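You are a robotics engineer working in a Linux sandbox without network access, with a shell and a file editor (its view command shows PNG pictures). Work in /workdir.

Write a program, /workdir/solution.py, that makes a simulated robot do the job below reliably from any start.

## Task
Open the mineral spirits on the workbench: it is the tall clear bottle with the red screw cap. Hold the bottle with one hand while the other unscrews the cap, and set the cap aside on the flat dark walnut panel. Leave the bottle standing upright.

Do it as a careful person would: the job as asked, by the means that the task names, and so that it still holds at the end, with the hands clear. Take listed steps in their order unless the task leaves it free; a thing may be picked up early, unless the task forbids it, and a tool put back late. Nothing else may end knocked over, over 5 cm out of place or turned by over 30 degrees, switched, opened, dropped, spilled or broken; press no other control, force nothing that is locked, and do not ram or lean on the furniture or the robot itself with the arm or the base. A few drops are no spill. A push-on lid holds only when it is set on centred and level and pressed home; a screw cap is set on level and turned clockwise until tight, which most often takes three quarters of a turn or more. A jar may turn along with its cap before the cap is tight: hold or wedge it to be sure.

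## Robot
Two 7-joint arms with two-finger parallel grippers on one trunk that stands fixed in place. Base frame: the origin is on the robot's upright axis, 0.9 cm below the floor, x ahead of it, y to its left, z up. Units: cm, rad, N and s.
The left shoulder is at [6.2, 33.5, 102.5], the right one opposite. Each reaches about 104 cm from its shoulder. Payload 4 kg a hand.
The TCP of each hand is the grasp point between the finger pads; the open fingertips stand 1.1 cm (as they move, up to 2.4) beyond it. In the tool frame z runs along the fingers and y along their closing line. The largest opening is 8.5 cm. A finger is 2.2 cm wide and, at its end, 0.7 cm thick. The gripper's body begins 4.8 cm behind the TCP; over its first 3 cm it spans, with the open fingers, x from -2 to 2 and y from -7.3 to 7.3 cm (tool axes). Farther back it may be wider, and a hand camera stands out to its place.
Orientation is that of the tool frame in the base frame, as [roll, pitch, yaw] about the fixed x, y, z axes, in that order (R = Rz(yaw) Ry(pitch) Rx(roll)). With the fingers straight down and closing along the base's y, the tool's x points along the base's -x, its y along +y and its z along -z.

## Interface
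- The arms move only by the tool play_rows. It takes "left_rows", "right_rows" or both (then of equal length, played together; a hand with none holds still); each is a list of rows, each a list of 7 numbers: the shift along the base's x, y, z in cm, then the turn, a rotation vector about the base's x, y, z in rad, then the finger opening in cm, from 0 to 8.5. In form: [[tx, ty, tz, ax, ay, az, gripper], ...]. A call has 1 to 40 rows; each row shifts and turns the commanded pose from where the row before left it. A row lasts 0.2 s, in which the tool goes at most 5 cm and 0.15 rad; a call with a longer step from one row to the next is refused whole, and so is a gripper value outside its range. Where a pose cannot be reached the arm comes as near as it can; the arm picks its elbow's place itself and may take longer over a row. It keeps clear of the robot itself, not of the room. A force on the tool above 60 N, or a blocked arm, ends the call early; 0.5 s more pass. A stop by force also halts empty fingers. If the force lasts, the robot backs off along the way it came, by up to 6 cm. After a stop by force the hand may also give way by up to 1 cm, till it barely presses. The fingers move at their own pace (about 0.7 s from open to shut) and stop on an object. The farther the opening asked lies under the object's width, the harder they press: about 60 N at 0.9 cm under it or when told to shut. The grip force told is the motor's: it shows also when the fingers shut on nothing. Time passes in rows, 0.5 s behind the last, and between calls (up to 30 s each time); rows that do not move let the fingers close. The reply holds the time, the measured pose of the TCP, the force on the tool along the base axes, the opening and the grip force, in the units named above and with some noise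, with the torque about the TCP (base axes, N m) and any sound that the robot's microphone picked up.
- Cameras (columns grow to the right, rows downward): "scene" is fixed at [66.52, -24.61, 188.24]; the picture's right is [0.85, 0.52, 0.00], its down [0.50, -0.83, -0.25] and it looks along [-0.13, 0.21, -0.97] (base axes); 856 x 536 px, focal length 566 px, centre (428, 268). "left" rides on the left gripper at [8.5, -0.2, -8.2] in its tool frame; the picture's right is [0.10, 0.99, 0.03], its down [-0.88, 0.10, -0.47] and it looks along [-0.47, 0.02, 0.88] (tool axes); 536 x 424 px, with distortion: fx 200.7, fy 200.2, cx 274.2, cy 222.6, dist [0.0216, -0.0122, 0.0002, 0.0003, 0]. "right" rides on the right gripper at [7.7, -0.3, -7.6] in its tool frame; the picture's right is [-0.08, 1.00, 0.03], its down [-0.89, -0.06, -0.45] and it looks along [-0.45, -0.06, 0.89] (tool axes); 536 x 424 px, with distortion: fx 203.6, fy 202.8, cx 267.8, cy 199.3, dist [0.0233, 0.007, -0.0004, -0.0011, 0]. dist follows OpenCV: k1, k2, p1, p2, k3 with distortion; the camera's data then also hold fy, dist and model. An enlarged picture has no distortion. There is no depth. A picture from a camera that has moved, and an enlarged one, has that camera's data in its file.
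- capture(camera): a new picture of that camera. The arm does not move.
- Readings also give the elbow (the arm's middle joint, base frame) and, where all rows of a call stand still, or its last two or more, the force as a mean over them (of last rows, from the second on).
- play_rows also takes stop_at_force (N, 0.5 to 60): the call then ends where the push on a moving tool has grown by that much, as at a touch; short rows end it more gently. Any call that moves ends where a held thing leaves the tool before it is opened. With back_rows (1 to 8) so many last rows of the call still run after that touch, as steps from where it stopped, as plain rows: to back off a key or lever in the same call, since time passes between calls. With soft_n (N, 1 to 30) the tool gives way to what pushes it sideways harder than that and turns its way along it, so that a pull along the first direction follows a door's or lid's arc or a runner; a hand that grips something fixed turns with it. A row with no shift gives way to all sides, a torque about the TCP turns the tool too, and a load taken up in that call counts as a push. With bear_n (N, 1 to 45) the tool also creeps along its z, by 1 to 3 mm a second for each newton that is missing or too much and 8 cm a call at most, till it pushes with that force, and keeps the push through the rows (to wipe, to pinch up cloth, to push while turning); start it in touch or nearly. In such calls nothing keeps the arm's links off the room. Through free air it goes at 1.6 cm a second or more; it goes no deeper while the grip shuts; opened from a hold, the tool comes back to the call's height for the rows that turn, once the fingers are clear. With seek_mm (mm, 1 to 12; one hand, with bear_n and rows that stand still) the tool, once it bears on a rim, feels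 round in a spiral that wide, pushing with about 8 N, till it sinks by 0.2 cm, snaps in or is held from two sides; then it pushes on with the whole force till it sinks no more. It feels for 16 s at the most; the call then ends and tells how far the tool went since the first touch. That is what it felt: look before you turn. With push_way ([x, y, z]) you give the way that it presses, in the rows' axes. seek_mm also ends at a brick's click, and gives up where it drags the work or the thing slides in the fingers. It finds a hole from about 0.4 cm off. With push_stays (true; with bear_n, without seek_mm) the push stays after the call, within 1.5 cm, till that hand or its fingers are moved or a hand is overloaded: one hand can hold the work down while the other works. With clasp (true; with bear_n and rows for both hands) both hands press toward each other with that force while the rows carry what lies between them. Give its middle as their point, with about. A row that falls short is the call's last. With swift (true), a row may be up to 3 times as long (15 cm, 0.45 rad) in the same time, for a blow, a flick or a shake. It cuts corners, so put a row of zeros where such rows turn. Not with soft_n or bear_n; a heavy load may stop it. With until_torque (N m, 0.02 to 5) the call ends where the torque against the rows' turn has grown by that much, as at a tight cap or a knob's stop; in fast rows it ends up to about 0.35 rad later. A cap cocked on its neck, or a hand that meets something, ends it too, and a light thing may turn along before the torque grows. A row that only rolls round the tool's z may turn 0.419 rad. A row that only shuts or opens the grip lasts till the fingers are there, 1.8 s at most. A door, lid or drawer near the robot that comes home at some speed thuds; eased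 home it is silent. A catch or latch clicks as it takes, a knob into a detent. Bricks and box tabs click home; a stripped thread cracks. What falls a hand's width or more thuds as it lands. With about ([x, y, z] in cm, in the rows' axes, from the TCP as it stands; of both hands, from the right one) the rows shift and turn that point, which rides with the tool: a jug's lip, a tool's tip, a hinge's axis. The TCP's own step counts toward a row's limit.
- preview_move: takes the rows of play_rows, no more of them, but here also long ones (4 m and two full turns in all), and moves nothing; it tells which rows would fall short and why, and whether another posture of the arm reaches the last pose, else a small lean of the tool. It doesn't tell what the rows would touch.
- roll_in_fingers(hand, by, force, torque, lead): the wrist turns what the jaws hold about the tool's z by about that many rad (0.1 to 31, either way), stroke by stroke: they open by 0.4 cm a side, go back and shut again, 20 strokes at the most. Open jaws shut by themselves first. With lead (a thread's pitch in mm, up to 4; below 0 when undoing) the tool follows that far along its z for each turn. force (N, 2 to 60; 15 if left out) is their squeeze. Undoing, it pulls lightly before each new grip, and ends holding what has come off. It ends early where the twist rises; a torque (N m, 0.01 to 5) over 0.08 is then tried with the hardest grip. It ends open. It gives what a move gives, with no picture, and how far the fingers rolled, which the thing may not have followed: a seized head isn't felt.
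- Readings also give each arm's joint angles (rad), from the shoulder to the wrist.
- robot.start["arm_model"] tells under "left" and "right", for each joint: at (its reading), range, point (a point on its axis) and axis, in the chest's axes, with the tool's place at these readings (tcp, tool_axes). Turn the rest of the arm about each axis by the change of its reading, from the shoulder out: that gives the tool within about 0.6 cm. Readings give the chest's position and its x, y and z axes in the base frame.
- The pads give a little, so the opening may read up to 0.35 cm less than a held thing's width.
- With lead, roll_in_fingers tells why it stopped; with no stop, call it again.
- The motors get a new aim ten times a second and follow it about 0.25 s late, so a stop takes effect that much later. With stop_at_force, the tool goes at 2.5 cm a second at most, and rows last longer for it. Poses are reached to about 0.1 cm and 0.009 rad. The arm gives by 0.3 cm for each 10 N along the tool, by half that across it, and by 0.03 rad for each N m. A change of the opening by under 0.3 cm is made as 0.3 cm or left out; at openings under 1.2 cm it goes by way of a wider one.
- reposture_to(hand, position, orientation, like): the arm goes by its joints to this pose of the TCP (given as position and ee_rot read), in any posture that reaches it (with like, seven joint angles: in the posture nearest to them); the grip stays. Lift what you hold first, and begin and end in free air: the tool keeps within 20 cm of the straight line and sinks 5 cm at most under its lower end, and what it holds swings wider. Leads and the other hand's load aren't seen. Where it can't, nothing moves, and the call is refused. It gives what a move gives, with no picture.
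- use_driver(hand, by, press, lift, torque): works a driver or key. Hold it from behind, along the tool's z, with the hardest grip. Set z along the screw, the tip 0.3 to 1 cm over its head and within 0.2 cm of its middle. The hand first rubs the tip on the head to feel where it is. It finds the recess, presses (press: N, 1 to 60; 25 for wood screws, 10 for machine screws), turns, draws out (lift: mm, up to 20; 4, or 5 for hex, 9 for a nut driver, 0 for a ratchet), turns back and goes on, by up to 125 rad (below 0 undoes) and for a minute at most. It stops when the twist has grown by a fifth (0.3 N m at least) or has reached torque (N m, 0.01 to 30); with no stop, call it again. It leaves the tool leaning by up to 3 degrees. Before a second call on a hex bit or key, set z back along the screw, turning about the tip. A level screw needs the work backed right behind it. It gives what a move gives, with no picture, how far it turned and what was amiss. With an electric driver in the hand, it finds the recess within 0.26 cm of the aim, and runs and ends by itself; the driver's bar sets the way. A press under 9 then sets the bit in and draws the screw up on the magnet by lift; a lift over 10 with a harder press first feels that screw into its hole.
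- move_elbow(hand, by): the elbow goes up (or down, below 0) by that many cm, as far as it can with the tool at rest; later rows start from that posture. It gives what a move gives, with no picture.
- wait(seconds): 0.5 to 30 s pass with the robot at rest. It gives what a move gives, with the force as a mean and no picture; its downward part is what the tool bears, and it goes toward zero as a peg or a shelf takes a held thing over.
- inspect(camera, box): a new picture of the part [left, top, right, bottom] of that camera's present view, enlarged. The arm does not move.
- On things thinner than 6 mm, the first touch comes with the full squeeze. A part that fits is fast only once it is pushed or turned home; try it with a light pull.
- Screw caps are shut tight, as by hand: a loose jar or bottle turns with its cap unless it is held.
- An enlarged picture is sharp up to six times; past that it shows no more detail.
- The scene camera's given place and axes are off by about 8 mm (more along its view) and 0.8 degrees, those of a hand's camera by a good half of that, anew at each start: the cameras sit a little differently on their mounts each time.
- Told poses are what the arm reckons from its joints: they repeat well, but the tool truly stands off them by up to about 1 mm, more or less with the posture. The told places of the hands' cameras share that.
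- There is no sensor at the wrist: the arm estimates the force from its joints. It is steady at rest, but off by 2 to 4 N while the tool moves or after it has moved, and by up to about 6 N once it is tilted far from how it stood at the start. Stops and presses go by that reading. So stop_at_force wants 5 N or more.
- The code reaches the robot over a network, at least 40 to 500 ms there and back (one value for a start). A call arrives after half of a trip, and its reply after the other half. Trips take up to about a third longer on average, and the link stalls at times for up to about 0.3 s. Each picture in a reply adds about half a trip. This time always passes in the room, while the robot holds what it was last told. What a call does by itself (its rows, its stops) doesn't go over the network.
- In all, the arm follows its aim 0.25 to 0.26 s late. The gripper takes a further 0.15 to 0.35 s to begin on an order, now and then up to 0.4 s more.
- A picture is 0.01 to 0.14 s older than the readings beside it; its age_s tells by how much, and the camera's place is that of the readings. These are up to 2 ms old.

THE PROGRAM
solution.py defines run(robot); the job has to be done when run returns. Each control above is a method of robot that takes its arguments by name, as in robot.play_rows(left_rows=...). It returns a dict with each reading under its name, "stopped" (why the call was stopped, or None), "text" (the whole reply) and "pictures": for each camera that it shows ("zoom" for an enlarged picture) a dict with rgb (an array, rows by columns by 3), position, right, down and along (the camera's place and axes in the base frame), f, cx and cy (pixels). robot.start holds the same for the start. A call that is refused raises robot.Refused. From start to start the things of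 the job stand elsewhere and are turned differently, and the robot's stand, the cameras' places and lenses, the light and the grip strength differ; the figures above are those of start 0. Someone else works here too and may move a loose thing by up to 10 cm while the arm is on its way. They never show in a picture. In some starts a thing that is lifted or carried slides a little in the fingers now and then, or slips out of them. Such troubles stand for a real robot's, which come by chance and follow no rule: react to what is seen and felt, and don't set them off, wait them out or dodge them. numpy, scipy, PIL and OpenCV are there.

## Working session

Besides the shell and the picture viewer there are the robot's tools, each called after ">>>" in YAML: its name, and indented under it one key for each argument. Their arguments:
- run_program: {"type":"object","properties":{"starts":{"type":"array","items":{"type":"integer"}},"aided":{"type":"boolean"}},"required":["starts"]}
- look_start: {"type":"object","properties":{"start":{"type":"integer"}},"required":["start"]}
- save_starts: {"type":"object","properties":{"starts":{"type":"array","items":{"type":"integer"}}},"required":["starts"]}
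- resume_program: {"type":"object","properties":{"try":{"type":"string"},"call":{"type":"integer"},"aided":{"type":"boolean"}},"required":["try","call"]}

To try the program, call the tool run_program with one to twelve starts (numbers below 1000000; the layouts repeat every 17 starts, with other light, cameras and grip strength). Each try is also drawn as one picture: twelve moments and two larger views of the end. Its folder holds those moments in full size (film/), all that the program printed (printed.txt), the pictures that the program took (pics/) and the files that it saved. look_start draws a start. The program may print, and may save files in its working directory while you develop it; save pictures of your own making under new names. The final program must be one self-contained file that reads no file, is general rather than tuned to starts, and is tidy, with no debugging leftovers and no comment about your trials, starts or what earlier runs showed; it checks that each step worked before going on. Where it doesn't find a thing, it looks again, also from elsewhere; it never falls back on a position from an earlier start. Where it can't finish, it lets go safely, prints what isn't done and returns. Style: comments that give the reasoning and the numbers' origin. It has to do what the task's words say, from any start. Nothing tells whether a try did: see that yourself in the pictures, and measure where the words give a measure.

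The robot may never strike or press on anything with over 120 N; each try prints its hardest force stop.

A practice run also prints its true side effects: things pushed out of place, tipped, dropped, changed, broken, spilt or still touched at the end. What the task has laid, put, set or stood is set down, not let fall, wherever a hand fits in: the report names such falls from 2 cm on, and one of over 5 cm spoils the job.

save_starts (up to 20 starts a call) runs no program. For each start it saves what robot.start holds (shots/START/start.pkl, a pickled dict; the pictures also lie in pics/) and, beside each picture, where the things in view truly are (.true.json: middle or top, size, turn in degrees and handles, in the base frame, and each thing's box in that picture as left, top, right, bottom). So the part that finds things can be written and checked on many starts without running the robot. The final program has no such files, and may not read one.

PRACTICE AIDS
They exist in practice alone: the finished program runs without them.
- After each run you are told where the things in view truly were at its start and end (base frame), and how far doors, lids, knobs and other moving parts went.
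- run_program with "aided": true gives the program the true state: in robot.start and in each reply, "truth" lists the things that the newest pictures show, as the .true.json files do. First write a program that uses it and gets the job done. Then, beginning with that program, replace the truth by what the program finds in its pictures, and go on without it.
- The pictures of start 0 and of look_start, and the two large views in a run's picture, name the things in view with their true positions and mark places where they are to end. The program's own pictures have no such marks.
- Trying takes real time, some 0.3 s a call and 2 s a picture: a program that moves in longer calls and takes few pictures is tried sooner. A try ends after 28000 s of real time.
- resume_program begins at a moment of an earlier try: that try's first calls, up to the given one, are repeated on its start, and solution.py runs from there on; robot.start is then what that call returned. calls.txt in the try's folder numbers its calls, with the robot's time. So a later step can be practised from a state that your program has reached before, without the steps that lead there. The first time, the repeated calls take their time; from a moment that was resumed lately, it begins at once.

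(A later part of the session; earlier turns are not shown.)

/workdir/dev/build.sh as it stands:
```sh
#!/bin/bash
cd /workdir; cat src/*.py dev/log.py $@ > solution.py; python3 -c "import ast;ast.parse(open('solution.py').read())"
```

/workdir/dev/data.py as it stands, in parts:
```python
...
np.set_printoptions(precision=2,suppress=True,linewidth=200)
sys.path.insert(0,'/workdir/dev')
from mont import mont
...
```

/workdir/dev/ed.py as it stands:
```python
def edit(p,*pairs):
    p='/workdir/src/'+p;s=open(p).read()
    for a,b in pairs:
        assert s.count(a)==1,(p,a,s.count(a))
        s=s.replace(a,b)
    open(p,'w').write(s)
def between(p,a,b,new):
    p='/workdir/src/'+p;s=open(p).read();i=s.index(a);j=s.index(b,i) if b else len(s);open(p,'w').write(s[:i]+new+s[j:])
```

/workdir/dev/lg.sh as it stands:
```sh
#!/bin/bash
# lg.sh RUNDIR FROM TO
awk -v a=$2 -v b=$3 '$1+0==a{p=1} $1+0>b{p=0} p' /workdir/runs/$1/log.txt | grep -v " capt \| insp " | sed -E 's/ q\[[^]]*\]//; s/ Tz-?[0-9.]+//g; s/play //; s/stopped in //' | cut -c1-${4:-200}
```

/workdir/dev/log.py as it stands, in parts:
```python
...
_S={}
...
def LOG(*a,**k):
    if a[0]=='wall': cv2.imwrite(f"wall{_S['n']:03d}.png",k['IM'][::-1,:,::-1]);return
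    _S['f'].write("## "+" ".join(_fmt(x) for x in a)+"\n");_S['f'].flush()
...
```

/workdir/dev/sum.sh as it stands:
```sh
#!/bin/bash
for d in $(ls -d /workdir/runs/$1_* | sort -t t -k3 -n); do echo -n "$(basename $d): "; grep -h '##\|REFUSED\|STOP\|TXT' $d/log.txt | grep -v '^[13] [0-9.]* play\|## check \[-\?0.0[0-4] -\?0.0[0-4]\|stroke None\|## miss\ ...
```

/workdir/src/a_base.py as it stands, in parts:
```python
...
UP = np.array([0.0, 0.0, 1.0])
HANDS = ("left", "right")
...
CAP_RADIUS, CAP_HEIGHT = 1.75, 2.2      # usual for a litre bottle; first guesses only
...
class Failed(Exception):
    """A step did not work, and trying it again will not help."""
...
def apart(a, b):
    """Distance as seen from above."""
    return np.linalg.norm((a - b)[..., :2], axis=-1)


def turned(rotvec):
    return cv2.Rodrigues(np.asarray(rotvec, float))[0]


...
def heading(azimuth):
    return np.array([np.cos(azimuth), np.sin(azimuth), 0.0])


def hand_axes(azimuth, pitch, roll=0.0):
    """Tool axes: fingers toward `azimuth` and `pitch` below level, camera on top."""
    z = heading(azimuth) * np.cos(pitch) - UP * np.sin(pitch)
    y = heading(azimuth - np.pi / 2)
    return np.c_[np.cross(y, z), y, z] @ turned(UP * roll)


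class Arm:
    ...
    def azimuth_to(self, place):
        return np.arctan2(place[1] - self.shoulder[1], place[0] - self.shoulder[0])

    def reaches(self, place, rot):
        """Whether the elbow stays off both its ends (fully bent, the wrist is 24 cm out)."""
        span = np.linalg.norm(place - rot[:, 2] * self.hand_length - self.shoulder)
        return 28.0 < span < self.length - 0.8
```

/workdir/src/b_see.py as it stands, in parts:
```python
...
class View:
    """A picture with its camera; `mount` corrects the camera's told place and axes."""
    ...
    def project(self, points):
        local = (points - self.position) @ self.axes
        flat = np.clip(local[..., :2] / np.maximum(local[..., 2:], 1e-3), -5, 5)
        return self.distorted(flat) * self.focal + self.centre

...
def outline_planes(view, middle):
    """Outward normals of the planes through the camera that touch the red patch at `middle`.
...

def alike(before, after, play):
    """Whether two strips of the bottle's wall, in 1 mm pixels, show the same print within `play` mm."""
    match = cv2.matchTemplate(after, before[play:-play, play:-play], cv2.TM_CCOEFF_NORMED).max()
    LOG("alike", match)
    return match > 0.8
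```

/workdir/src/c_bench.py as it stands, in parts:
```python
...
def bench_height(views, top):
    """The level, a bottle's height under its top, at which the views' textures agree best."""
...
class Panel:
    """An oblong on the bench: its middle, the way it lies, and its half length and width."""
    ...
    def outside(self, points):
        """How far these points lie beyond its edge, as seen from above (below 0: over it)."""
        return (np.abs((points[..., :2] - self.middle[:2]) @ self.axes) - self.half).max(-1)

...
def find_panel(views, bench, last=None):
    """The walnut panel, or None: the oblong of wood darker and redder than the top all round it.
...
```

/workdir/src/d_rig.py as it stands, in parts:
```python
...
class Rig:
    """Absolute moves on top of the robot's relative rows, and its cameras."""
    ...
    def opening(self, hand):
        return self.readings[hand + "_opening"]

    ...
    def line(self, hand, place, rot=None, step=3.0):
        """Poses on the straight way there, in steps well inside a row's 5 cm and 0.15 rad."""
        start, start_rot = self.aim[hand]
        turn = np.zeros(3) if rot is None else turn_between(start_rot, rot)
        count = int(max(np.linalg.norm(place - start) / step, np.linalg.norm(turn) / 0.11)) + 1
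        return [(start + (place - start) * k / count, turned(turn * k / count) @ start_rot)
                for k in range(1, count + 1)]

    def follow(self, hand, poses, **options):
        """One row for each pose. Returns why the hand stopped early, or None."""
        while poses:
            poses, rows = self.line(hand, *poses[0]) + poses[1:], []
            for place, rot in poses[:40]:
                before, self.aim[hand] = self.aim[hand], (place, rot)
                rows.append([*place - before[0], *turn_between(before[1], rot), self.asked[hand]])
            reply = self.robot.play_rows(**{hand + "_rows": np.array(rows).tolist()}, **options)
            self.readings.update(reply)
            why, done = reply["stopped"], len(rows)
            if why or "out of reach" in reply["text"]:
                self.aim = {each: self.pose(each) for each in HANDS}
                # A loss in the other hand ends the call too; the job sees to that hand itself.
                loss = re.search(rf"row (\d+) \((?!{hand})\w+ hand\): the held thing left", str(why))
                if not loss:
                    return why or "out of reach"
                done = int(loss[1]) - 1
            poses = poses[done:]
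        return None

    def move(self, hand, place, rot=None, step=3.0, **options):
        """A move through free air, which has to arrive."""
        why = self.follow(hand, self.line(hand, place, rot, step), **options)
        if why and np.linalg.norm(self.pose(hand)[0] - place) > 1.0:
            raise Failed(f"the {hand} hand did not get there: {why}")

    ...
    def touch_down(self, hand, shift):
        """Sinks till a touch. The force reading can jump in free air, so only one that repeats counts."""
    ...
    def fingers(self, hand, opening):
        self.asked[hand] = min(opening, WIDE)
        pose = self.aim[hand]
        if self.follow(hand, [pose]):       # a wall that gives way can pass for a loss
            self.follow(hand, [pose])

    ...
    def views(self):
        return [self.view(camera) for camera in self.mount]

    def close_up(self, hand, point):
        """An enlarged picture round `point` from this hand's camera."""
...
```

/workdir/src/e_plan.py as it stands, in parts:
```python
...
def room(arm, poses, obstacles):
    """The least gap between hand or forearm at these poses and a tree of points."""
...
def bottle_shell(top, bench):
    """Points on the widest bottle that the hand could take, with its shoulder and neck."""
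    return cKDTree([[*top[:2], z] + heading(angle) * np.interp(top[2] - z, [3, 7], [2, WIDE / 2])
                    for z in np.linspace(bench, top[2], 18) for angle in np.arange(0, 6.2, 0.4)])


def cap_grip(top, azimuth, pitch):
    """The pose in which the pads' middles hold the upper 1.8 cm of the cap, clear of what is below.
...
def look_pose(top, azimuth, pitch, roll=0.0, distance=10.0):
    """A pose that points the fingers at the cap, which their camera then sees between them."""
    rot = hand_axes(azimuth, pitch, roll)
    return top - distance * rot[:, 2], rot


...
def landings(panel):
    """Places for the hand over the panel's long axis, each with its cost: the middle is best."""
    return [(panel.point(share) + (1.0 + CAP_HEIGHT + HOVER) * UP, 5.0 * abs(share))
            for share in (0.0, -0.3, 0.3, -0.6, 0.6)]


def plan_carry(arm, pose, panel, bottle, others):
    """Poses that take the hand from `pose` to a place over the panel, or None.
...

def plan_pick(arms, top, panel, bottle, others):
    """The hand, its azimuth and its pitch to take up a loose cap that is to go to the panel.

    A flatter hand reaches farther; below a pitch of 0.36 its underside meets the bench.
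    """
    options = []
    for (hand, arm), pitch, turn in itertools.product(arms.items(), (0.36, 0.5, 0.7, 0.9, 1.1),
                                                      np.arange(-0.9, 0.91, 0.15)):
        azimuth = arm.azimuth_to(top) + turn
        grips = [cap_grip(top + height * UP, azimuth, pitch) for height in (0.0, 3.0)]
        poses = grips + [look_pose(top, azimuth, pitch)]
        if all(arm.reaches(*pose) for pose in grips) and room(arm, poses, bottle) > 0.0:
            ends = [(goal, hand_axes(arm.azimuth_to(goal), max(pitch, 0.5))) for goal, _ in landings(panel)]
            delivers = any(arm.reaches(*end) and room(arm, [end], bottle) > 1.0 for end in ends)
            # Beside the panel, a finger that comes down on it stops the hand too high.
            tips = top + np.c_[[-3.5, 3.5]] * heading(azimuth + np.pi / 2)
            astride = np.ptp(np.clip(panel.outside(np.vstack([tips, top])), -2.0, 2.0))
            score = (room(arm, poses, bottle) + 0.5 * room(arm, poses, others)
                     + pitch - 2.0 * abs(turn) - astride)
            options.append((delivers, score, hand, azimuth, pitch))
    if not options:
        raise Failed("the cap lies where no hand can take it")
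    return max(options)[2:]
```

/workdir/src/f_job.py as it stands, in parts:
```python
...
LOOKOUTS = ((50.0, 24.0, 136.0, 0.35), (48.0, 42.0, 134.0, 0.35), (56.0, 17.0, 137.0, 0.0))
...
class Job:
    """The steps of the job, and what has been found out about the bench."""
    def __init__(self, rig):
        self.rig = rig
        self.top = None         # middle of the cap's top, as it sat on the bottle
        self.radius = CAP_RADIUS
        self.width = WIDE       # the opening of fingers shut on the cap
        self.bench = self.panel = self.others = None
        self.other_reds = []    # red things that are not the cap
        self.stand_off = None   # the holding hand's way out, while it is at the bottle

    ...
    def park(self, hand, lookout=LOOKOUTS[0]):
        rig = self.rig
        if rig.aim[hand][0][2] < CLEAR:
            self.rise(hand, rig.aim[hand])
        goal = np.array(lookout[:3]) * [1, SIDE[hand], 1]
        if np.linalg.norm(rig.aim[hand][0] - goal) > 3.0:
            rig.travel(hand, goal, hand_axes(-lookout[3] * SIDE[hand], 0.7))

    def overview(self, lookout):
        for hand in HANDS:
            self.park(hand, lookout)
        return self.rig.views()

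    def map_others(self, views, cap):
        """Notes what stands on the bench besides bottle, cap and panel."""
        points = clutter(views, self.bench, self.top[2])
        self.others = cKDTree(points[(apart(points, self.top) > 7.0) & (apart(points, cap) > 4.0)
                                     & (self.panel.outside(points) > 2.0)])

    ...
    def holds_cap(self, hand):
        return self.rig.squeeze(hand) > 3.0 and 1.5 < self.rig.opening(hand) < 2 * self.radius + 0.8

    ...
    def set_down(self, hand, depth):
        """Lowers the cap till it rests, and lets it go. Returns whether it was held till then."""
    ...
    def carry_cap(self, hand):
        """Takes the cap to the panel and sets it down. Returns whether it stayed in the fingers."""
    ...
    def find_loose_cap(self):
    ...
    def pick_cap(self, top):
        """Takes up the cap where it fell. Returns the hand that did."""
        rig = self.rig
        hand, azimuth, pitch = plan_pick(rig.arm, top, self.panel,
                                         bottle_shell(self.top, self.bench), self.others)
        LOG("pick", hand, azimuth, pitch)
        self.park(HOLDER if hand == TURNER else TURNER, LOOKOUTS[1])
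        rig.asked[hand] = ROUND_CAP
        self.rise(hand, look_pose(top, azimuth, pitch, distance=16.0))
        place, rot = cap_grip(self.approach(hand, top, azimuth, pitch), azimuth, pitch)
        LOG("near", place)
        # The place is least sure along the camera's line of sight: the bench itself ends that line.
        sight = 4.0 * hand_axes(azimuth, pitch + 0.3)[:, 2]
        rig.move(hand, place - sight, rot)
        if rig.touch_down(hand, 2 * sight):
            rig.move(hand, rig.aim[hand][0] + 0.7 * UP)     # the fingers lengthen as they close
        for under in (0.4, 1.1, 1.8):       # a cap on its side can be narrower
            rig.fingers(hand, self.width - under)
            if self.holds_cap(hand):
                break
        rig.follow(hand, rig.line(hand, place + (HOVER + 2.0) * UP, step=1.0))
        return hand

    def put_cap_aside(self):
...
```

```bash
cd /workdir; sed -n 150,185p runs/070_start1700/calls.txt | tr '\n' ';' | sed 's/ s / /g; s/play_rows/p/g; s/capture/c/g'; echo; python3 - <<'EOF'
from PIL import Image
d='/workdir/runs/070_start1700/pics/'
n=['156_right','157_scene','178_right','179_scene','200_right','201_scene']
W=Image.new('RGB',(536*3,424*2))
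for i,x in enumerate(n):
    im=Image.open(d+x+'.png')
    if 'scene' in x: im=im.crop((200,290,468,502)).resize((536,424))
    W.paste(im,(536*(i//2),424*(i%2)))
W.save('/tmp/m.png')
EOF
cat dev/p_drop.py | head -50
```

```text
150 260.0 c;151 260.5 c;152 261.0 c;153 263.0 p;154 268.8 p;155 270.6 p;156 271.8 p;157 273.3 p;158 275.2 p;159 276.6 p;160 279.0 p;161 282.5 p;162 286.0 reposture_to;163 288.9 reposture_to;164 289.2 c;165 289.8 c;166 290.2 c;167 293.6 reposture_to;168 295.7 p;169 298.5 p;170 298.8 c;171 299.2 c;172 299.7 c;173 301.5 p;174 306.5 p;175 308.1 p;176 309.1 p;177 310.5 p;178 311.9 p;179 313.4 p;180 315.6 p;181 318.9 p;182 322.4 reposture_to;183 325.5 reposture_to;184 325.8 c;185 326.3 c;

_carry=Job.carry_cap
def _drop(self,hand):
    if _S.get('dropped'): return _carry(self,hand)
    _S['dropped']=1;rig=self.rig;rng=np.random.default_rng(int(self.top[0]*100)+7)
    shell=bottle_shell(self.top, self.bench)
    while 1:
        p=np.array([rng.uniform(66,95),rng.uniform(-35,25),self.bench+1])
        if apart(p,self.top)<10 or self.others.query(p)[0]<6 or self.panel.outside(p)<0: continue
        try: way=plan_carry(rig.arm[hand], rig.aim[hand], Panel(p,0,.1), shell, self.others)
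        except Failed: continue
        if room(rig.arm[hand],way[3:],self.others)>2.5: break
    rig.follow(hand,way);side=rng.random()<.6
    if side: rig.move(hand,rig.aim[hand][0]+UP*0,rig.aim[hand][1]@turned(UP*1.3))
    rig.fingers(hand,5.5);rig.move(hand,*way[-1]);print('dropped at',p.round(),side)
    return False
Job.carry_cap=_drop
```

View /tmp/m.png

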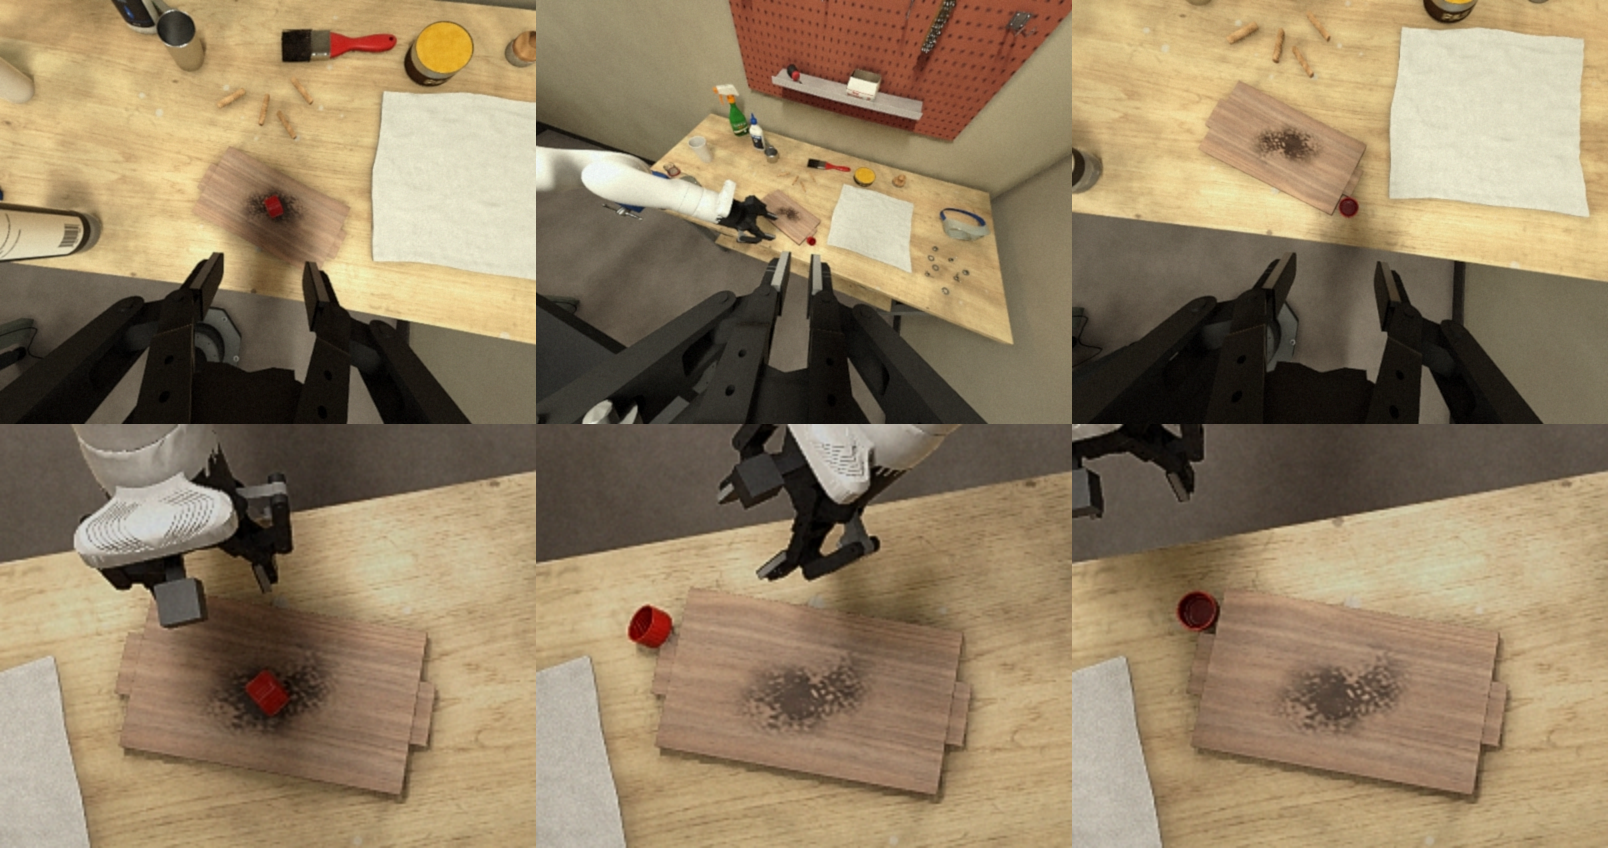

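```bash
cd /workdir; cat > solution.py <<'EOF'
def run(robot):
    print([k for k in robot.start], list(robot.start.get("pictures",{})))
    print(robot.start["text"][:700])
EOF
head -30 dev/probe_base.py | cut -c1-160; cat dev/rec.sh
```

```text
UP=np.array([0,0,1.])
class Rig:
    def __init__(s,robot):
        s.robot=robot;s.last=dict(robot.start);s.arm={h:Arm(robot.start,h) for h in ('left','right')}
        s.grip={'left':8.5,'right':8.5}
    def call(s,name,**k):
        r=getattr(s.robot,name)(**k);s.last.update(r);return r
    def pos(s,h): return np.array(s.last[h+'_position'])
    def rot(s,h): return Rot.from_euler('xyz',s.last[h+'_ee_rot']).as_matrix()
    def log(s,tag,h):
        r=s.last;o='left' if h=='right' else 'right'
        T={x['name']:x for x in r.get('truth',[])}
        print(tag,h,'t',r['clock'],r['stopped'],'p',r[h+'_position'],'F',r[h+'_ft_force'],'T',r[h+'_torque'],'o',r[h+'_opening'],r[h+'_finger_force'],'q',np.rou
          [(n[:3],T[n]['centre'],T[n]['yaw'],T[n]['tilt']) for n in ('lid','mineral spirits') if n in T])
    def go(s,h,p,R):
        q,ok=s.arm[h].ik(np.array(p,float),R,[.4,.3,0,2,0,-.8,0])
        try: s.call('reposture_to',hand=h,position=list(p),orientation=list(Rot.from_matrix(R).as_euler('xyz')),like=list(q))
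        except s.robot.Refused as e: print('refused',e,q,ok)
    def rows(s,h,rows,**k):
        r=s.call('play_rows',**{h+'_rows':[[float(v) for v in w] for w in rows]},**k)
        extra=[l for l in r['text'].split('\n') if not l.startswith(('left_','right_','chest','clock','left joints','right joints'))]
        if extra: print('   >>',extra)
        return r
    def move(s,h,p,R=None,step=3,turn=.12,**k):
        d=np.array(p)-s.pos(h);w=Rot.from_matrix(R@s.rot(h).T).as_rotvec() if R is not None else np.zeros(3)
        n=int(max(1,np.ceil(np.linalg.norm(d)/step),np.ceil(np.linalg.norm(w)/turn)))
        return s.rows(h,[[*d/n,*w/n,s.grip[h]]]*n,**k)
    def fingers(s,h,g):
        s.grip[h]=g;return s.rows(h,[[0]*6+[g]])
def proj(c,p):
#!/bin/bash
cd /workdir; dev/sum.sh $1 90 | sed -E 's/: .*plan [^;]*;/: /; s/panel [^;]*;//g; s/[0-9]+ reposture_to right REFUSED[^;]*;//g' | grep -v '^$\|^Done\|^Stopped' | cut -c1-700; for d in runs/$1_*; do echo -n "${d#*start}: "; grep -o "^[0-9]* .*lid\[[^]]*\] y[-0-9]* t[0-9]*" $d/log.txt | sed -E 's/^([0-9]+) .*lid/\1/; s/ y[-0-9]*//' | awk -F'[' '$1>108' | uniq -c -f1 | awk '$1>1{$1="";print}' | tail -4 | tr '\n' ';'; echo; done
```

>>> resume_program:
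  try: "070_start1700"
  call: 123
  aided: true

```text
start 1700: the program ran to its end; ended at 207 s after 0 calls; force stops 0; side effects: none; picture: runs/072_start1700/film.png
truly, at the start (base frame, cm): mineral spirits middle [64.7, 6.3, 94.5], turned -117.0 degrees; walnut back panel middle [75.7, -23.6, 84.1], turned -14.0 degrees; lid middle [64.7, 6.3, 105.3], turned -33.0 degrees; vice screw bar middle [50.5, 25.6, 87.5], turned to 0.0 degrees (shut 0.0, open 200.0); vice jaw middle [57.5, 26.2, 89.8], slid to 0.0 (shut 0.0, open 7.5)
truly, at the end (base frame, cm): mineral spirits middle [64.7, 6.3, 94.5], turned -115.0 degrees; walnut back panel middle [75.7, -23.6, 84.1], turned -14.0 degrees
truly, parts that move: vice screw bar turns from 0 (shut) to 200 (open) degrees: 0 at the start, 0 to 0 on the way, 0 at the end; vice jaw slides from 0 (shut) to 75 (open) mm: 0 at the start, 0 to 0 on the way, 0 at the end; left workbench drawer slides from 0 (shut) to 360 (open) mm: 0 at the start, 0 to 0 on the way, 0 at the end; water spray bottle trigger turns from 0 (shut) to 20 (open) degrees: -0 at the start, -0 to -0 on the way, -0 at the end
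['stopped', 'text', 'clock', 'left_position', 'left_ee_rot', 'left_ft_force', 'left_torque', 'left_opening', 'left_finger_force', 'left_joint angles', 'left_elbow', 'right_position', 'right_ee_rot', 'right_ft_force', 'right_torque', 'right_opening', 'right_finger_force', 'right_joint angles', 'right_elbow', 'chest position', 'chest axes', 'truth', 'pictures', 'arm_model'] []
clock: 207.1
left_position: [50.02, 24.06, 135.98]
left_ee_rot: [3.138, -0.871, -0.346]
left_ft_force: [-0.7, -2.5, 0.9]
left_torque: [0.21, -0.01, 0.25]
left_opening: 2.83
left_finger_force: 0.0
left_joint angles: [0.122, -0.176, 0.066, 1.356, -0.239, 1.126, 0.302]
left_elbow: [-1.19, 34.4, 143.9]
right_position: [49.94, -23.95, 136.03]
right_ee_rot: [3.136, -0.866, 0.358]
right_ft_force: [-0.6, 0.0, -1.1]
right_torque: [0.21, 0.03, -0.18]
right_opening: 8.53
right_finger_force: 0.1
right_joint angles: [0.045, -0.171, 0.005, 1.347, -0.258, 1.138, 0.319]
right_elbow: [-1.2, -33.89, 143.92]
chest position: [-0.0, 0.01, 102.48]
chest axes: [[1.0, 0.0, 0.0], [0.0, 1.0, 0.0], [0.0, 0.0, 1.0]]
```

```bash
cd /workdir; cat > dev/p_res.py <<'EOF'

def _run(robot):
    job=Job(Rig(robot));rig=job.rig
    for h in HANDS: rig.asked[h]=min(rig.opening(h),8.5)
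    T={t['name']:t for t in robot.capture(camera='scene')['truth']};b=T['mineral spirits'];p=T['walnut back panel']
    job.top=np.array(b['centre'])+UP*(b['size'][2]/2+.3);views=rig.views()
    job.bench=bench_height(views,job.top);job.panel=find_panel(views,job.bench);job.width=3.2;job.radius=1.7
    job.map_others(views,job.top);LOG('truth',p['centre'],p['size'],p['yaw'],job.bench,np.degrees(np.arctan2(*job.panel.axes[::-1,0])))
    job.put_cap_aside()
EOF
dev/build.sh dev/p_res.py
```

```text
(no output)
```

>>> resume_program:
  try: "070_start1700"
  call: 123
  aided: true

```text
start 1700: the program ran to its end; ended at 269 s after 33 calls; force stops 0; side effects: none; picture: runs/073_start1700/film.png
truly, at the start (base frame, cm): mineral spirits middle [64.7, 6.3, 94.5], turned -117.0 degrees; walnut back panel middle [75.7, -23.6, 84.1], turned -14.0 degrees; lid middle [64.7, 6.3, 105.3], turned -33.0 degrees; vice screw bar middle [50.5, 25.6, 87.5], turned to 0.0 degrees (shut 0.0, open 200.0); vice jaw middle [57.5, 26.2, 89.8], slid to 0.0 (shut 0.0, open 7.5)
truly, at the end (base frame, cm): mineral spirits middle [64.7, 6.3, 94.5], turned -115.0 degrees; walnut back panel middle [75.7, -23.6, 84.1], turned -14.0 degrees
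truly, parts that move: vice screw bar turns from 0 (shut) to 200 (open) degrees: 0 at the start, 0 to 0 on the way, 0 at the end; vice jaw slides from 0 (shut) to 75 (open) mm: 0 at the start, 0 to 0 on the way, 0 at the end
The cap is not set down on the panel yet: taking it up again.
```

```bash
cd /workdir; d=$(ls runs | tail -1); echo $d; dev/lg.sh $d 1 70 260 | sed -E 's/ min\[[^]]*\] y[-0-9]* t[0-9]*//' | grep -v " repo " | cut -c1-170
```

```text
073_start1700
## panel 0.65 [75.00 -23.00 86.65] [13.00 7.02]
## truth [75.70 -23.60 84.10] [13.10 26.20 1.80] -14.00 85.65 80.00
## panel 0.70 [75.00 -23.00 86.65] [13.00 7.02]
## loose [[76.92 -23.30 89.10]]
## panel 0.69 [75.00 -23.00 86.65] [13.00 7.02]
## edge -5.08
## pick right 0.14 1.10
12 218.7 right n7 p[67.97 -24.49 129.10] |l F[0 -3 0] o2.83/0 |r F[-2 1 0] o5.85/0 lid[78.3 -23.5 86.0] y-62 t180
13 221.3 right n9 p[69.85 -24.30 103.37] |l F[0 -3 0] o2.83/0 |r F[-1 1 0] o5.85/0 lid[78.3 -23.5 86.0] y-62 t180
## near [77.29 -23.31 89.43]
17 224.7 right n5 p[76.74 -23.41 93.39] |l F[-1 -2 0] o2.83/0 |r F[-1 0 0] o5.85/0 lid[78.3 -23.5 86.0] y-62 t180
18 231.2 right n32 p[77.81 -23.14 87.16] |l F[-1 -2 0] o2.83/0 |r F[-2 0 2] o5.85/0 STOP row 28 (right hand): the force on the tool changed by as much as was asked; the c
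## touch 87.16
19 232.9 right n7 p[77.67 -23.17 87.13] |l F[-1 -2 0] o2.83/0 |r F[-2 0 2] o5.85/0 lid[78.3 -23.5 86.0] y-62 t180 STOP row 4 (right hand): the force on the tool changed b
## touch 87.13
20 234.0 right n1 p[77.67 -23.11 87.83] |l F[-1 -3 0] o2.83/0 |r F[-1 1 -1] o5.85/0 lid[78.3 -23.5 86.0] y-62 t180
21 235.6 right n1 p[77.69 -23.17 87.81] |l F[-1 -2 0] o2.83/0 |r F[-1 0 0] o3.20/18 lid[78.2 -23.1 86.0] y-63 t180
22 238.2 right n9 p[77.31 -23.31 96.47] |l F[-1 -3 0] o2.83/0 |r F[0 0 -2] o3.20/18 lid[77.8 -23.2 94.6] y-63 t180
23 245.1 right n30 p[74.95 -23.02 94.98] |l F[-1 -3 0] o2.83/0 |r F[0 1 0] o3.20/18 lid[75.5 -22.9 93.1] y-62 t180
## carried None
24 252.8 right n40 p[75.01 -22.97 87.82] |l F[-1 -3 0] o2.83/0 |r F[-1 1 1] o3.20/18 lid[75.5 -22.9 86.0] y-62 t180 STOP row 34 (right hand): the force on the tool change
## touch 87.82
25 254.5 right n12 p[75.03 -22.97 87.81] |l F[-1 -3 0] o2.83/0 |r F[-1 2 0] o3.20/18 lid[75.6 -22.9 86.0] y-62 t180 STOP row 5 (right hand): the force on the tool changed
## touch 87.81
26 256.1 right n1 p[74.91 -22.98 87.81] |l F[-1 -3 0] o2.83/0 |r F[0 2 0] o6.53/0 lid[75.4 -22.9 86.0] y-62 t180
27 258.0 right n5 p[74.90 -23.06 94.93] |l F[-2 -3 0] o2.83/0 |r F[-2 1 -1] o6.53/0 lid[75.4 -22.9 86.0] y-62 t180
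28 261.4 right n12 p[67.55 -24.18 129.09] |l F[-2 -3 0] o2.83/0 |r F[-2 0 -1] o6.53/0 lid[75.4 -22.9 86.0] y-62 t180
## loose [[74.07 -22.78 89.50] [150.31 -34.49 89.60]]
## panel 0.69 [75.00 -23.00 86.65] [13.00 7.02]
## edge -6.07
```

```bash
cd /workdir; mkdir -p old/src_v5; cp src/*.py old/src_v5/; cat > /tmp/e.py <<'EOF'
import sys; sys.path.insert(0,'/workdir/dev')
from ed import *
edit('b_see.py',('def alike(','''def cap_axis(outlines, radius):
    """The axis of a loose cap, upright or any level way, that fits these outline planes best."""
    def misfit(planes, axis):
        along = np.abs(planes @ axis)
        extent = radius * np.sqrt(1 - along ** 2) + CAP_HEIGHT / 2 * along
        return np.linalg.lstsq(planes, extent, rcond=None)[1].sum()     # its place is left free

    return min([UP] + [heading(angle) for angle in np.arange(0, np.pi, 0.1)],
               key=lambda axis: sum(misfit(planes, axis) for planes in outlines if planes is not None))


def alike('''))
between('e_plan.py','def plan_pick(',None,'''def plan_pick(arms, top, axis, missed, panel, bottle, others):
    """The hand, its azimuth and its pitch to take up a loose cap that is to go to the panel.

    A flatter hand reaches farther; below a pitch of 0.36 its underside meets the bench.
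    A steep one can close any way round. `missed` lists azimuths that did not get the cap.
    """
    options = []
    for (hand, arm), pitch, turn in itertools.product(arms.items(), (0.36, 0.5, 0.7, 0.9, 1.1, 1.3),
                                                      np.arange(-1.5, 1.51, 0.15)):
        azimuth = arm.azimuth_to(top) + turn
        grips = [cap_grip(top + height * UP, azimuth, pitch) for height in (0.0, 3.0)]
        poses = grips + [look_pose(top, azimuth, pitch)]
        if all(arm.reaches(*pose) for pose in grips) and room(arm, poses, bottle) > 0.0:
            ends = [(goal, hand_axes(arm.azimuth_to(goal), max(pitch, 0.5)))
                    for goal, _ in landings(panel)]
            delivers = any(arm.reaches(*end) and room(arm, [end], bottle) > 1.0 for end in ends)
            closing = heading(azimuth + np.pi / 2)
            # Beside the panel, a finger that comes down on it stops the hand too high.
            astride = np.ptp(np.clip(panel.outside(top + np.c_[[-3.5, 0, 3.5]] * closing), -2.0, 3.0))
            # A cap on its side rolls out of fingers that meet it aslant.
            aslant = 8.0 * abs((axis @ closing) * (axis @ heading(azimuth)))
            again = sum(2.0 * np.cos(azimuth - other) ** 8 for other in missed)
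            score = (room(arm, poses, bottle) + 0.5 * room(arm, poses, others) + min(pitch, 1.1)
                     - 2.5 * np.cos(pitch) * abs(turn) - astride - aslant - again)
            options.append((delivers, score, hand, azimuth, pitch))
    if not options:
        raise Failed("the cap lies where no hand can take it")
    return max(options)[2:]
''')
edit('f_job.py',('''        hand, azimuth, pitch = plan_pick(rig.arm, top, self.panel,
                                         bottle_shell(self.top, self.bench), self.others)
        LOG("pick", hand, azimuth, pitch)
''','''        axis = cap_axis([outline_planes(rig.close_up(hand, top), top - UP * CAP_HEIGHT / 2)
                         for hand in HANDS], self.radius)
        missed = [azimuth for place, azimuth in self.picks if apart(place, top) < 3.0]
        hand, azimuth, pitch = plan_pick(rig.arm, top, axis, missed, self.panel,
                                         bottle_shell(self.top, self.bench), self.others)
        self.picks.append((top, azimuth))
        LOG("pick", hand, azimuth, pitch, axis)
'''),('''        self.stand_off = None   # the holding''','''        self.picks = []         # where and at which azimuth a hand has gone for the loose cap
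        self.stand_off = None   # the holding'''))
EOF
python3 /tmp/e.py
cat > dev/p_pick.py <<'EOF'

def _run(robot):
    import time
    job=Job(Rig(robot));rig=job.rig;rng=np.random.default_rng(SEED)
    for h in HANDS: rig.asked[h]=min(rig.opening(h),8.5)
    T={t['name']:t for t in robot.capture(camera='scene')['truth']};b=T['mineral spirits'];p=T['walnut back panel']
    job.top=np.array(b['centre'])+UP*(b['size'][2]/2+.3);views=job.overview(LOOKOUTS[0])
    job.bench=bench_height(views,job.top);job.panel=find_panel(views,job.bench);job.radius=b['size'][0]*.243;job.width=2*job.radius-.2
    job.map_others(views,job.top);pc=np.array(p['centre']);pR=turned(UP*np.radians(p['yaw']));ph=np.array(p['size'])/2
    def get(tag):
        out=[]
        for k in range(4):
            top=job.find_loose_cap()
            v=View(robot.start['pictures']['scene']);px=np.clip(v.project(top),[70,44],v.size-[70,44]).astype(int)
            z=robot.inspect(camera='scene',box=[int(px[0]-70),int(px[1]-44),int(px[0]+70),int(px[1]+44)]);zv=View(z['pictures']['zoom']);im=zv.rgb[...,::-1].copy()
            lid=[t for t in z['truth'] if t['name']=='lid'];t0=time.process_time()
            try: hand=job.pick_cap(top);ok=job.holds_cap(hand)
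            except NotThere: hand,ok='-',False
            az=job.picks[-1][1];c=top-UP
            for d,col in((3*heading(az+np.pi/2),(255,0,0)),(4*_S['axis'],(0,255,0))): cv2.line(im,*[tuple(zv.project(c+s*d).astype(int).tolist()) for s in(-1,1)],col,3)
            cv2.putText(im,f"{tag}.{k} {hand[0]} {'ok' if ok else 'MISS'}",(240,110),0,1.5,(255,0,255),3);cv2.imwrite(f"pk{tag:02d}_{k}.png",im[68:468,228:628])
            out.append(f"t{lid[0]['tilt'] if lid else '?'} out{job.panel.outside(top):.1f} {hand[0]} p{_S['pitch']:.1f} {'ok' if ok else 'MISS'}")
            if ok: break
        print(tag,'; '.join(out));job.picks=[]
        return hand if ok else None
    hand=get(0)
    for n in range(1,N+1):
        if not hand: return
        shell=bottle_shell(job.top,job.bench);edge=n%2==0
        for _ in range(200):
            q=rng.uniform(-.5,.5,3)*ph
            if edge: q*=2;k=rng.integers(2);q[k]=(ph[k]+2.3+k*1.0)*rng.choice([-1,1])
            q=pc+pR@q;q[2]=pc[2]+1.5
            way=apart(q,job.top)>9 and q[0]>66 and plan_carry(rig.arm[hand],rig.aim[hand],Panel(q,0,.1),shell,job.others)
            if way and room(rig.arm[hand],way[3:],job.others)>2: break
        rig.follow(hand,way);pl,rot=rig.aim[hand]
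        if edge: job.set_down(hand,14)
        else:
            f=rot[:,2];az=np.arctan2(f[1],f[0]);pt=-np.arcsin(f[2])
            rig.move(hand,pl,hand_axes(az,.7,rng.choice([-1,1])*rng.uniform(.8,1.1)));rig.touch_down(hand,-9*UP);rig.move(hand,rig.aim[hand][0]+UP*1.2);rig.fingers(hand,job.width+1.3)
            rig.move(hand,rig.aim[hand][0]-6*rig.aim[hand][1][:,2]);rig.move(hand,pl+UP*3,hand_axes(az,.7))
        job.park(hand);hand=get(n)
    if hand: job.carry_cap(hand)
_pp=plan_pick
def plan_pick(*a):
    r=_pp(*a);_S['axis']=a[2];_S['pitch']=r[2];return r
_Rig=Rig
def Rig(robot):
    robot.start['pictures']={c:robot.capture(camera=c)['pictures'][c] for c in('left','right','scene')};return _Rig(robot)
EOF
cat > dev/pk.py <<'EOF'
import glob,sys
from PIL import Image
fs=sorted(sum([glob.glob(f'/workdir/runs/{a}_*/pk*.png') for a in sys.argv[1:]],[]));W=Image.new('RGB',(200*7,200*((len(fs)+6)//7)))
for i,f in enumerate(fs): W.paste(Image.open(f).resize((200,200)),(200*(i%7),200*(i//7)))
W.save('/tmp/m.png')
EOF
dev/build.sh dev/p_pick.py; echo "SEED=1;N=10" >> solution.py
```

```text
(no output)
```

>>> resume_program:
  try: "070_start1700"
  call: 123
  aided: true

```text
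start 1700: the program ran to its end; ended at 875 s after 305 calls; force stops 0; side effects: none; picture: runs/074_start1700/film.png
truly, at the start (base frame, cm): mineral spirits middle [64.7, 6.3, 94.5], turned -117.0 degrees; walnut back panel middle [75.7, -23.6, 84.1], turned -14.0 degrees; lid middle [64.7, 6.3, 105.3], turned -33.0 degrees; vice screw bar middle [50.5, 25.6, 87.5], turned to 0.0 degrees (shut 0.0, open 200.0); vice jaw middle [57.5, 26.2, 89.8], slid to 0.0 (shut 0.0, open 7.5)
truly, at the end (base frame, cm): mineral spirits middle [64.7, 6.3, 94.5], turned -115.0 degrees; walnut back panel middle [75.6, -24.0, 84.1], turned -14.0 degrees; lid middle [75.3, -23.4, 86.0], turned -18.0 degrees; dowel pin middle [91.7, -22.7, 83.7], turned 136.0 degrees; dowel pin middle [93.5, -17.9, 83.7], turned 89.0 degrees; dowel pin middle [94.1, -11.7, 83.7], turned 46.0 degrees; dowel pin middle [98.6, -24.0, 83.7], turned 141.0 degrees; dowel tin middle [99.9, -2.4, 85.5], turned -34.0 degrees; paint brush middle [108.0, -28.2, 83.9], turned 105.0 degrees; shop rag middle [88.2, -54.7, 83.5], its own corners [[74.6, -72.2, 83.7], [104.6, -68.3, 83.6], [101.3, -38.3, 83.5], [71.3, -42.1, 83.5]], 100% lying open; tin of paste wax middle [108.5, -45.3, 84.5], turned 25.0 degrees; glue bottle middle [103.8, 6.6, 91.6], turned -86.0 degrees; stubby screwdriver middle [111.7, -9.8, 113.6], turned -125.0 degrees; box of wall anchors middle [114.5, -32.5, 114.6], turned -89.0 degrees
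truly, parts that move: vice screw bar turns from 0 (shut) to 200 (open) degrees: 0 at the start, 0 to 0 on the way, 0 at the end; vice jaw slides from 0 (shut) to 75 (open) mm: 0 at the start, 0 to 0 on the way, 0 at the end; water spray bottle trigger turns from 0 (shut) to 20 (open) degrees: -0 at the start, -0 to -0 on the way, -0 at the end; left workbench drawer slides from 0 (shut) to 360 (open) mm: 0 at the start, 0 to 0 on the way, 0 at the end
0 t? out-5.1 r p1.3 ok
1 t? out-3.6 r p1.3 ok
2 t? out3.3 r p1.1 ok
3 t? out-5.6 r p1.3 ok
4 t? out3.2 r p1.3 ok
5 t? out-3.6 r p1.3 ok
6 t? out3.6 r p1.1 ok
7 t? out6.5 r p1.1 ok
8 t? out3.2 r p1.1 ok
9 t? out-6.5 r p1.3 ok
10 t? out4.6 r p1.1 ok
```

```bash
cd /workdir; python3 dev/pk.py 074; grep "## pick" runs/074_start1700/log.txt | cut -c9- | tr '\n' ';'
```

```text
right 0.14 1.30 [0.00 0.00 1.00];right 0.20 1.30 [0.00 0.00 1.00];right 1.39 1.10 [0.00 0.00 1.00];right 0.21 1.30 [0.00 0.00 1.00];right 1.25 1.30 [0.00 0.00 1.00];right 0.21 1.30 [0.00 0.00 1.00];right 0.91 1.10 [0.00 0.00 1.00];right -0.01 1.10 [0.00 0.00 1.00];right 1.23 1.10 [0.00 0.00 1.00];right 0.20 1.30 [0.00 0.00 1.00];right 0.20 1.10 [0.00 0.00 1.00];
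```

View /tmp/m.png

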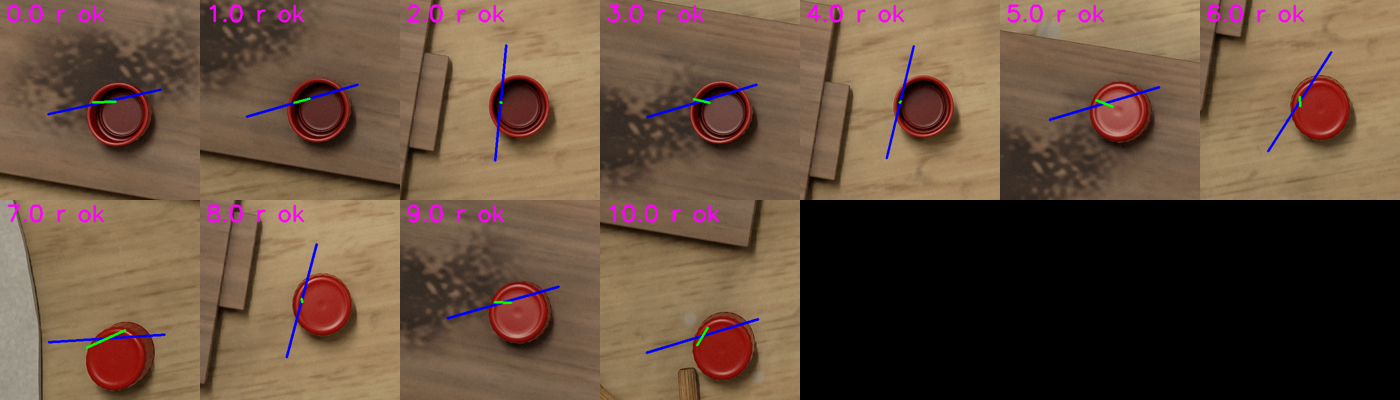

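```bash
cd /workdir; python3 - <<'EOF'
s=open('dev/p_pick.py').read()
i=s.index("        shell=bottle_shell");j=s.index("        job.park(hand);hand=get(n)")
s=s[:i]+'''        shell=bottle_shell(job.top,job.bench);edge=n%3!=1;side=n%3!=2;arm=rig.arm[hand]
        if side:
            job.carry_cap(hand);job.park(hand);_S['flat']=hand;job.pick_cap(job.find_loose_cap());job.picks=[]
        pt=-np.arcsin(rig.aim[hand][1][2,2])+1.3*side
        for _ in range(500):
            q=rng.uniform(-.6,.6,3)*ph;az=arm.azimuth_to(pc)+rng.uniform(-.8,.8)
            if edge:
                q*=1.6;k=rng.integers(2);q[k]=(ph[k]+2.0-1.4*(k and abs(q[0])>4.5))*rng.choice([-1,1])
                az=(np.radians(p['yaw'])+k*np.pi/2-az+np.pi/2)%np.pi-np.pi/2+az+side*rng.uniform(-.5,.5)
            q=pc+pR@q+UP*10;rot=hand_axes(az,pt);q-=1.7*rot[:,2]
            if apart(q,job.top)>13 and q[0]>66 and arm.reaches(q,rot) and room(arm,[(q-8*UP,rot)],job.others)>2: break
        else: print('no place');q,rot=rig.aim[hand]
        rig.follow(hand,rig.line(hand,q,rot));rig.touch_down(hand,-14*UP);rig.fingers(hand,job.width+.8);rig.follow(hand,rig.line(hand,q,step=1.))
        rig.follow(hand,rig.line(hand,q,hand_axes(arm.azimuth_to(q),1.)))
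'''+s[j:]
s=s.replace("    r=_pp(*a);","    h=_S.pop('flat',None);r=(h,a[0][h].azimuth_to(a[1]),.5) if h else _pp(*a);")
open('dev/p_pick.py','w').write(s)
EOF
dev/build.sh dev/p_pick.py; echo "SEED=1;N=10" >> solution.py
```

```text
(no output)
```

>>> resume_program:
  try: "070_start1700"
  call: 123
  aided: true

```text
start 1700: the program ran to its end; ended at 469 s after 144 calls; force stops 0; side effects: none; picture: runs/075_start1700/film.png
truly, at the start (base frame, cm): mineral spirits middle [64.7, 6.3, 94.5], turned -117.0 degrees; walnut back panel middle [75.7, -23.6, 84.1], turned -14.0 degrees; lid middle [64.7, 6.3, 105.3], turned -33.0 degrees; vice screw bar middle [50.5, 25.6, 87.5], turned to 0.0 degrees (shut 0.0, open 200.0); vice jaw middle [57.5, 26.2, 89.8], slid to 0.0 (shut 0.0, open 7.5)
truly, at the end (base frame, cm): 
truly, parts that move: vice screw bar turns from 0 (shut) to 200 (open) degrees: 0 at the start, 0 to 0 on the way, 0 at the end; vice jaw slides from 0 (shut) to 75 (open) mm: 0 at the start, 0 to 0 on the way, 0 at the end
0 t? out-5.1 r p1.3 ok
no place
1 t? out-4.0 r p1.3 ok
2 t? out0.5 - p1.3 MISS; t? out0.5 - p1.3 MISS; t? out0.5 - p1.3 MISS; t? out0.4 - p1.3 MISS
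```

```bash
cd /workdir; d=$(ls runs | tail -1); python3 dev/pk.py ${d%%_*}; grep "## pick" runs/$d/log.txt | cut -c9- | tr '\n' ';'
```

```text
right 0.14 1.30 [0.00 0.00 1.00];right 0.15 0.50 [0.00 0.00 1.00];right 0.15 1.30 [0.00 0.00 1.00];right -0.27 1.30 [0.00 0.00 1.00];right 0.03 1.30 [0.00 0.00 1.00];right -0.87 1.30 [0.00 0.00 1.00];right -0.42 1.30 [0.00 0.00 1.00];
```

View /tmp/m.png

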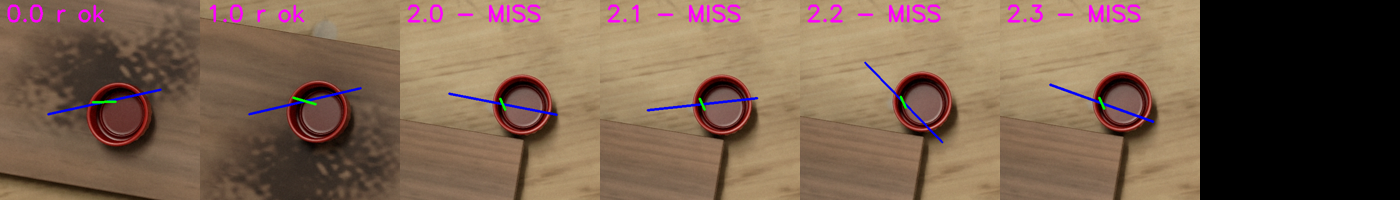

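```bash
cd /workdir; cat dev/common.py | head -30; tail -12 runs/075_start1700/log.txt | sed -E 's/ min\[[^]]*\] y[-0-9]* t[0-9]*//' | cut -c1-190; ls runs/075_start1700/pics | grep png | tail -3; python3 - <<'EOF'
from PIL import Image
import glob
fs=sorted(glob.glob('/workdir/runs/075_start1700/pics/*.png'))[-3:]
W=Image.new('RGB',(1400,340));x=0
for f in fs:
    im=Image.open(f);im=im.resize((int(im.width*340/im.height),340));W.paste(im,(x,0));x+=im.width
W.save('/tmp/m.png')
EOF
```

```text
import pickle,json,glob,os,numpy as np
from scipy.spatial.transform import Rotation as Rot
def load(s): return pickle.load(open(f'/workdir/shots/{s}/start.pkl','rb'))
def truth(s):
    T={}
    for c in ('left','right','scene'):
        for x in json.load(open(f'/workdir/shots/{s}/pics/000_{c}.true.json'))['things']: T[x['name']]=x
    return T
def starts(): return sorted(int(os.path.basename(p)) for p in glob.glob('/workdir/shots/*'))
## loose [[69.56 -11.00 87.18]]
## panel 0.69 [75.00 -23.00 86.65] [13.00 7.02]
136 0.0 insp scene
137 0.0 insp left
138 0.0 insp right
## pick right -0.42 1.30 [0.00 0.00 1.00]
139 461.4 repo left n0 p[47.98 42.01 133.95] q[-0.6 -0.1 0.1 1.4 -0.7 1.4 1.0] |l F[-2 -3 1] Tz0.31 o2.83/0 |r F[0 2 -1] Tz-0.24 o5.85/0
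140 464.1 play right n9 p[51.25 -5.98 130.02] q[0.7 0.5 -0.2 0.3 0.5 2.0 -0.9] |l F[-2 -3 1] Tz0.26 o2.83/0 |r F[-1 0 1] Tz0.02 o5.85/0 TXT right hand out of reach, approached as far as the 
141 467.3 play right n11 p[65.77 -9.34 102.61] q[0.4 0.7 -0.2 0.9 0.3 1.4 -1.0] |l F[0 -3 1] Tz0.29 o2.83/0 |r F[-1 2 -1] Tz-0.14 o5.85/0
142 0.0 capt left
143 0.0 capt right
144 0.0 capt scene
300_left.png
301_right.png
302_scene.png
```

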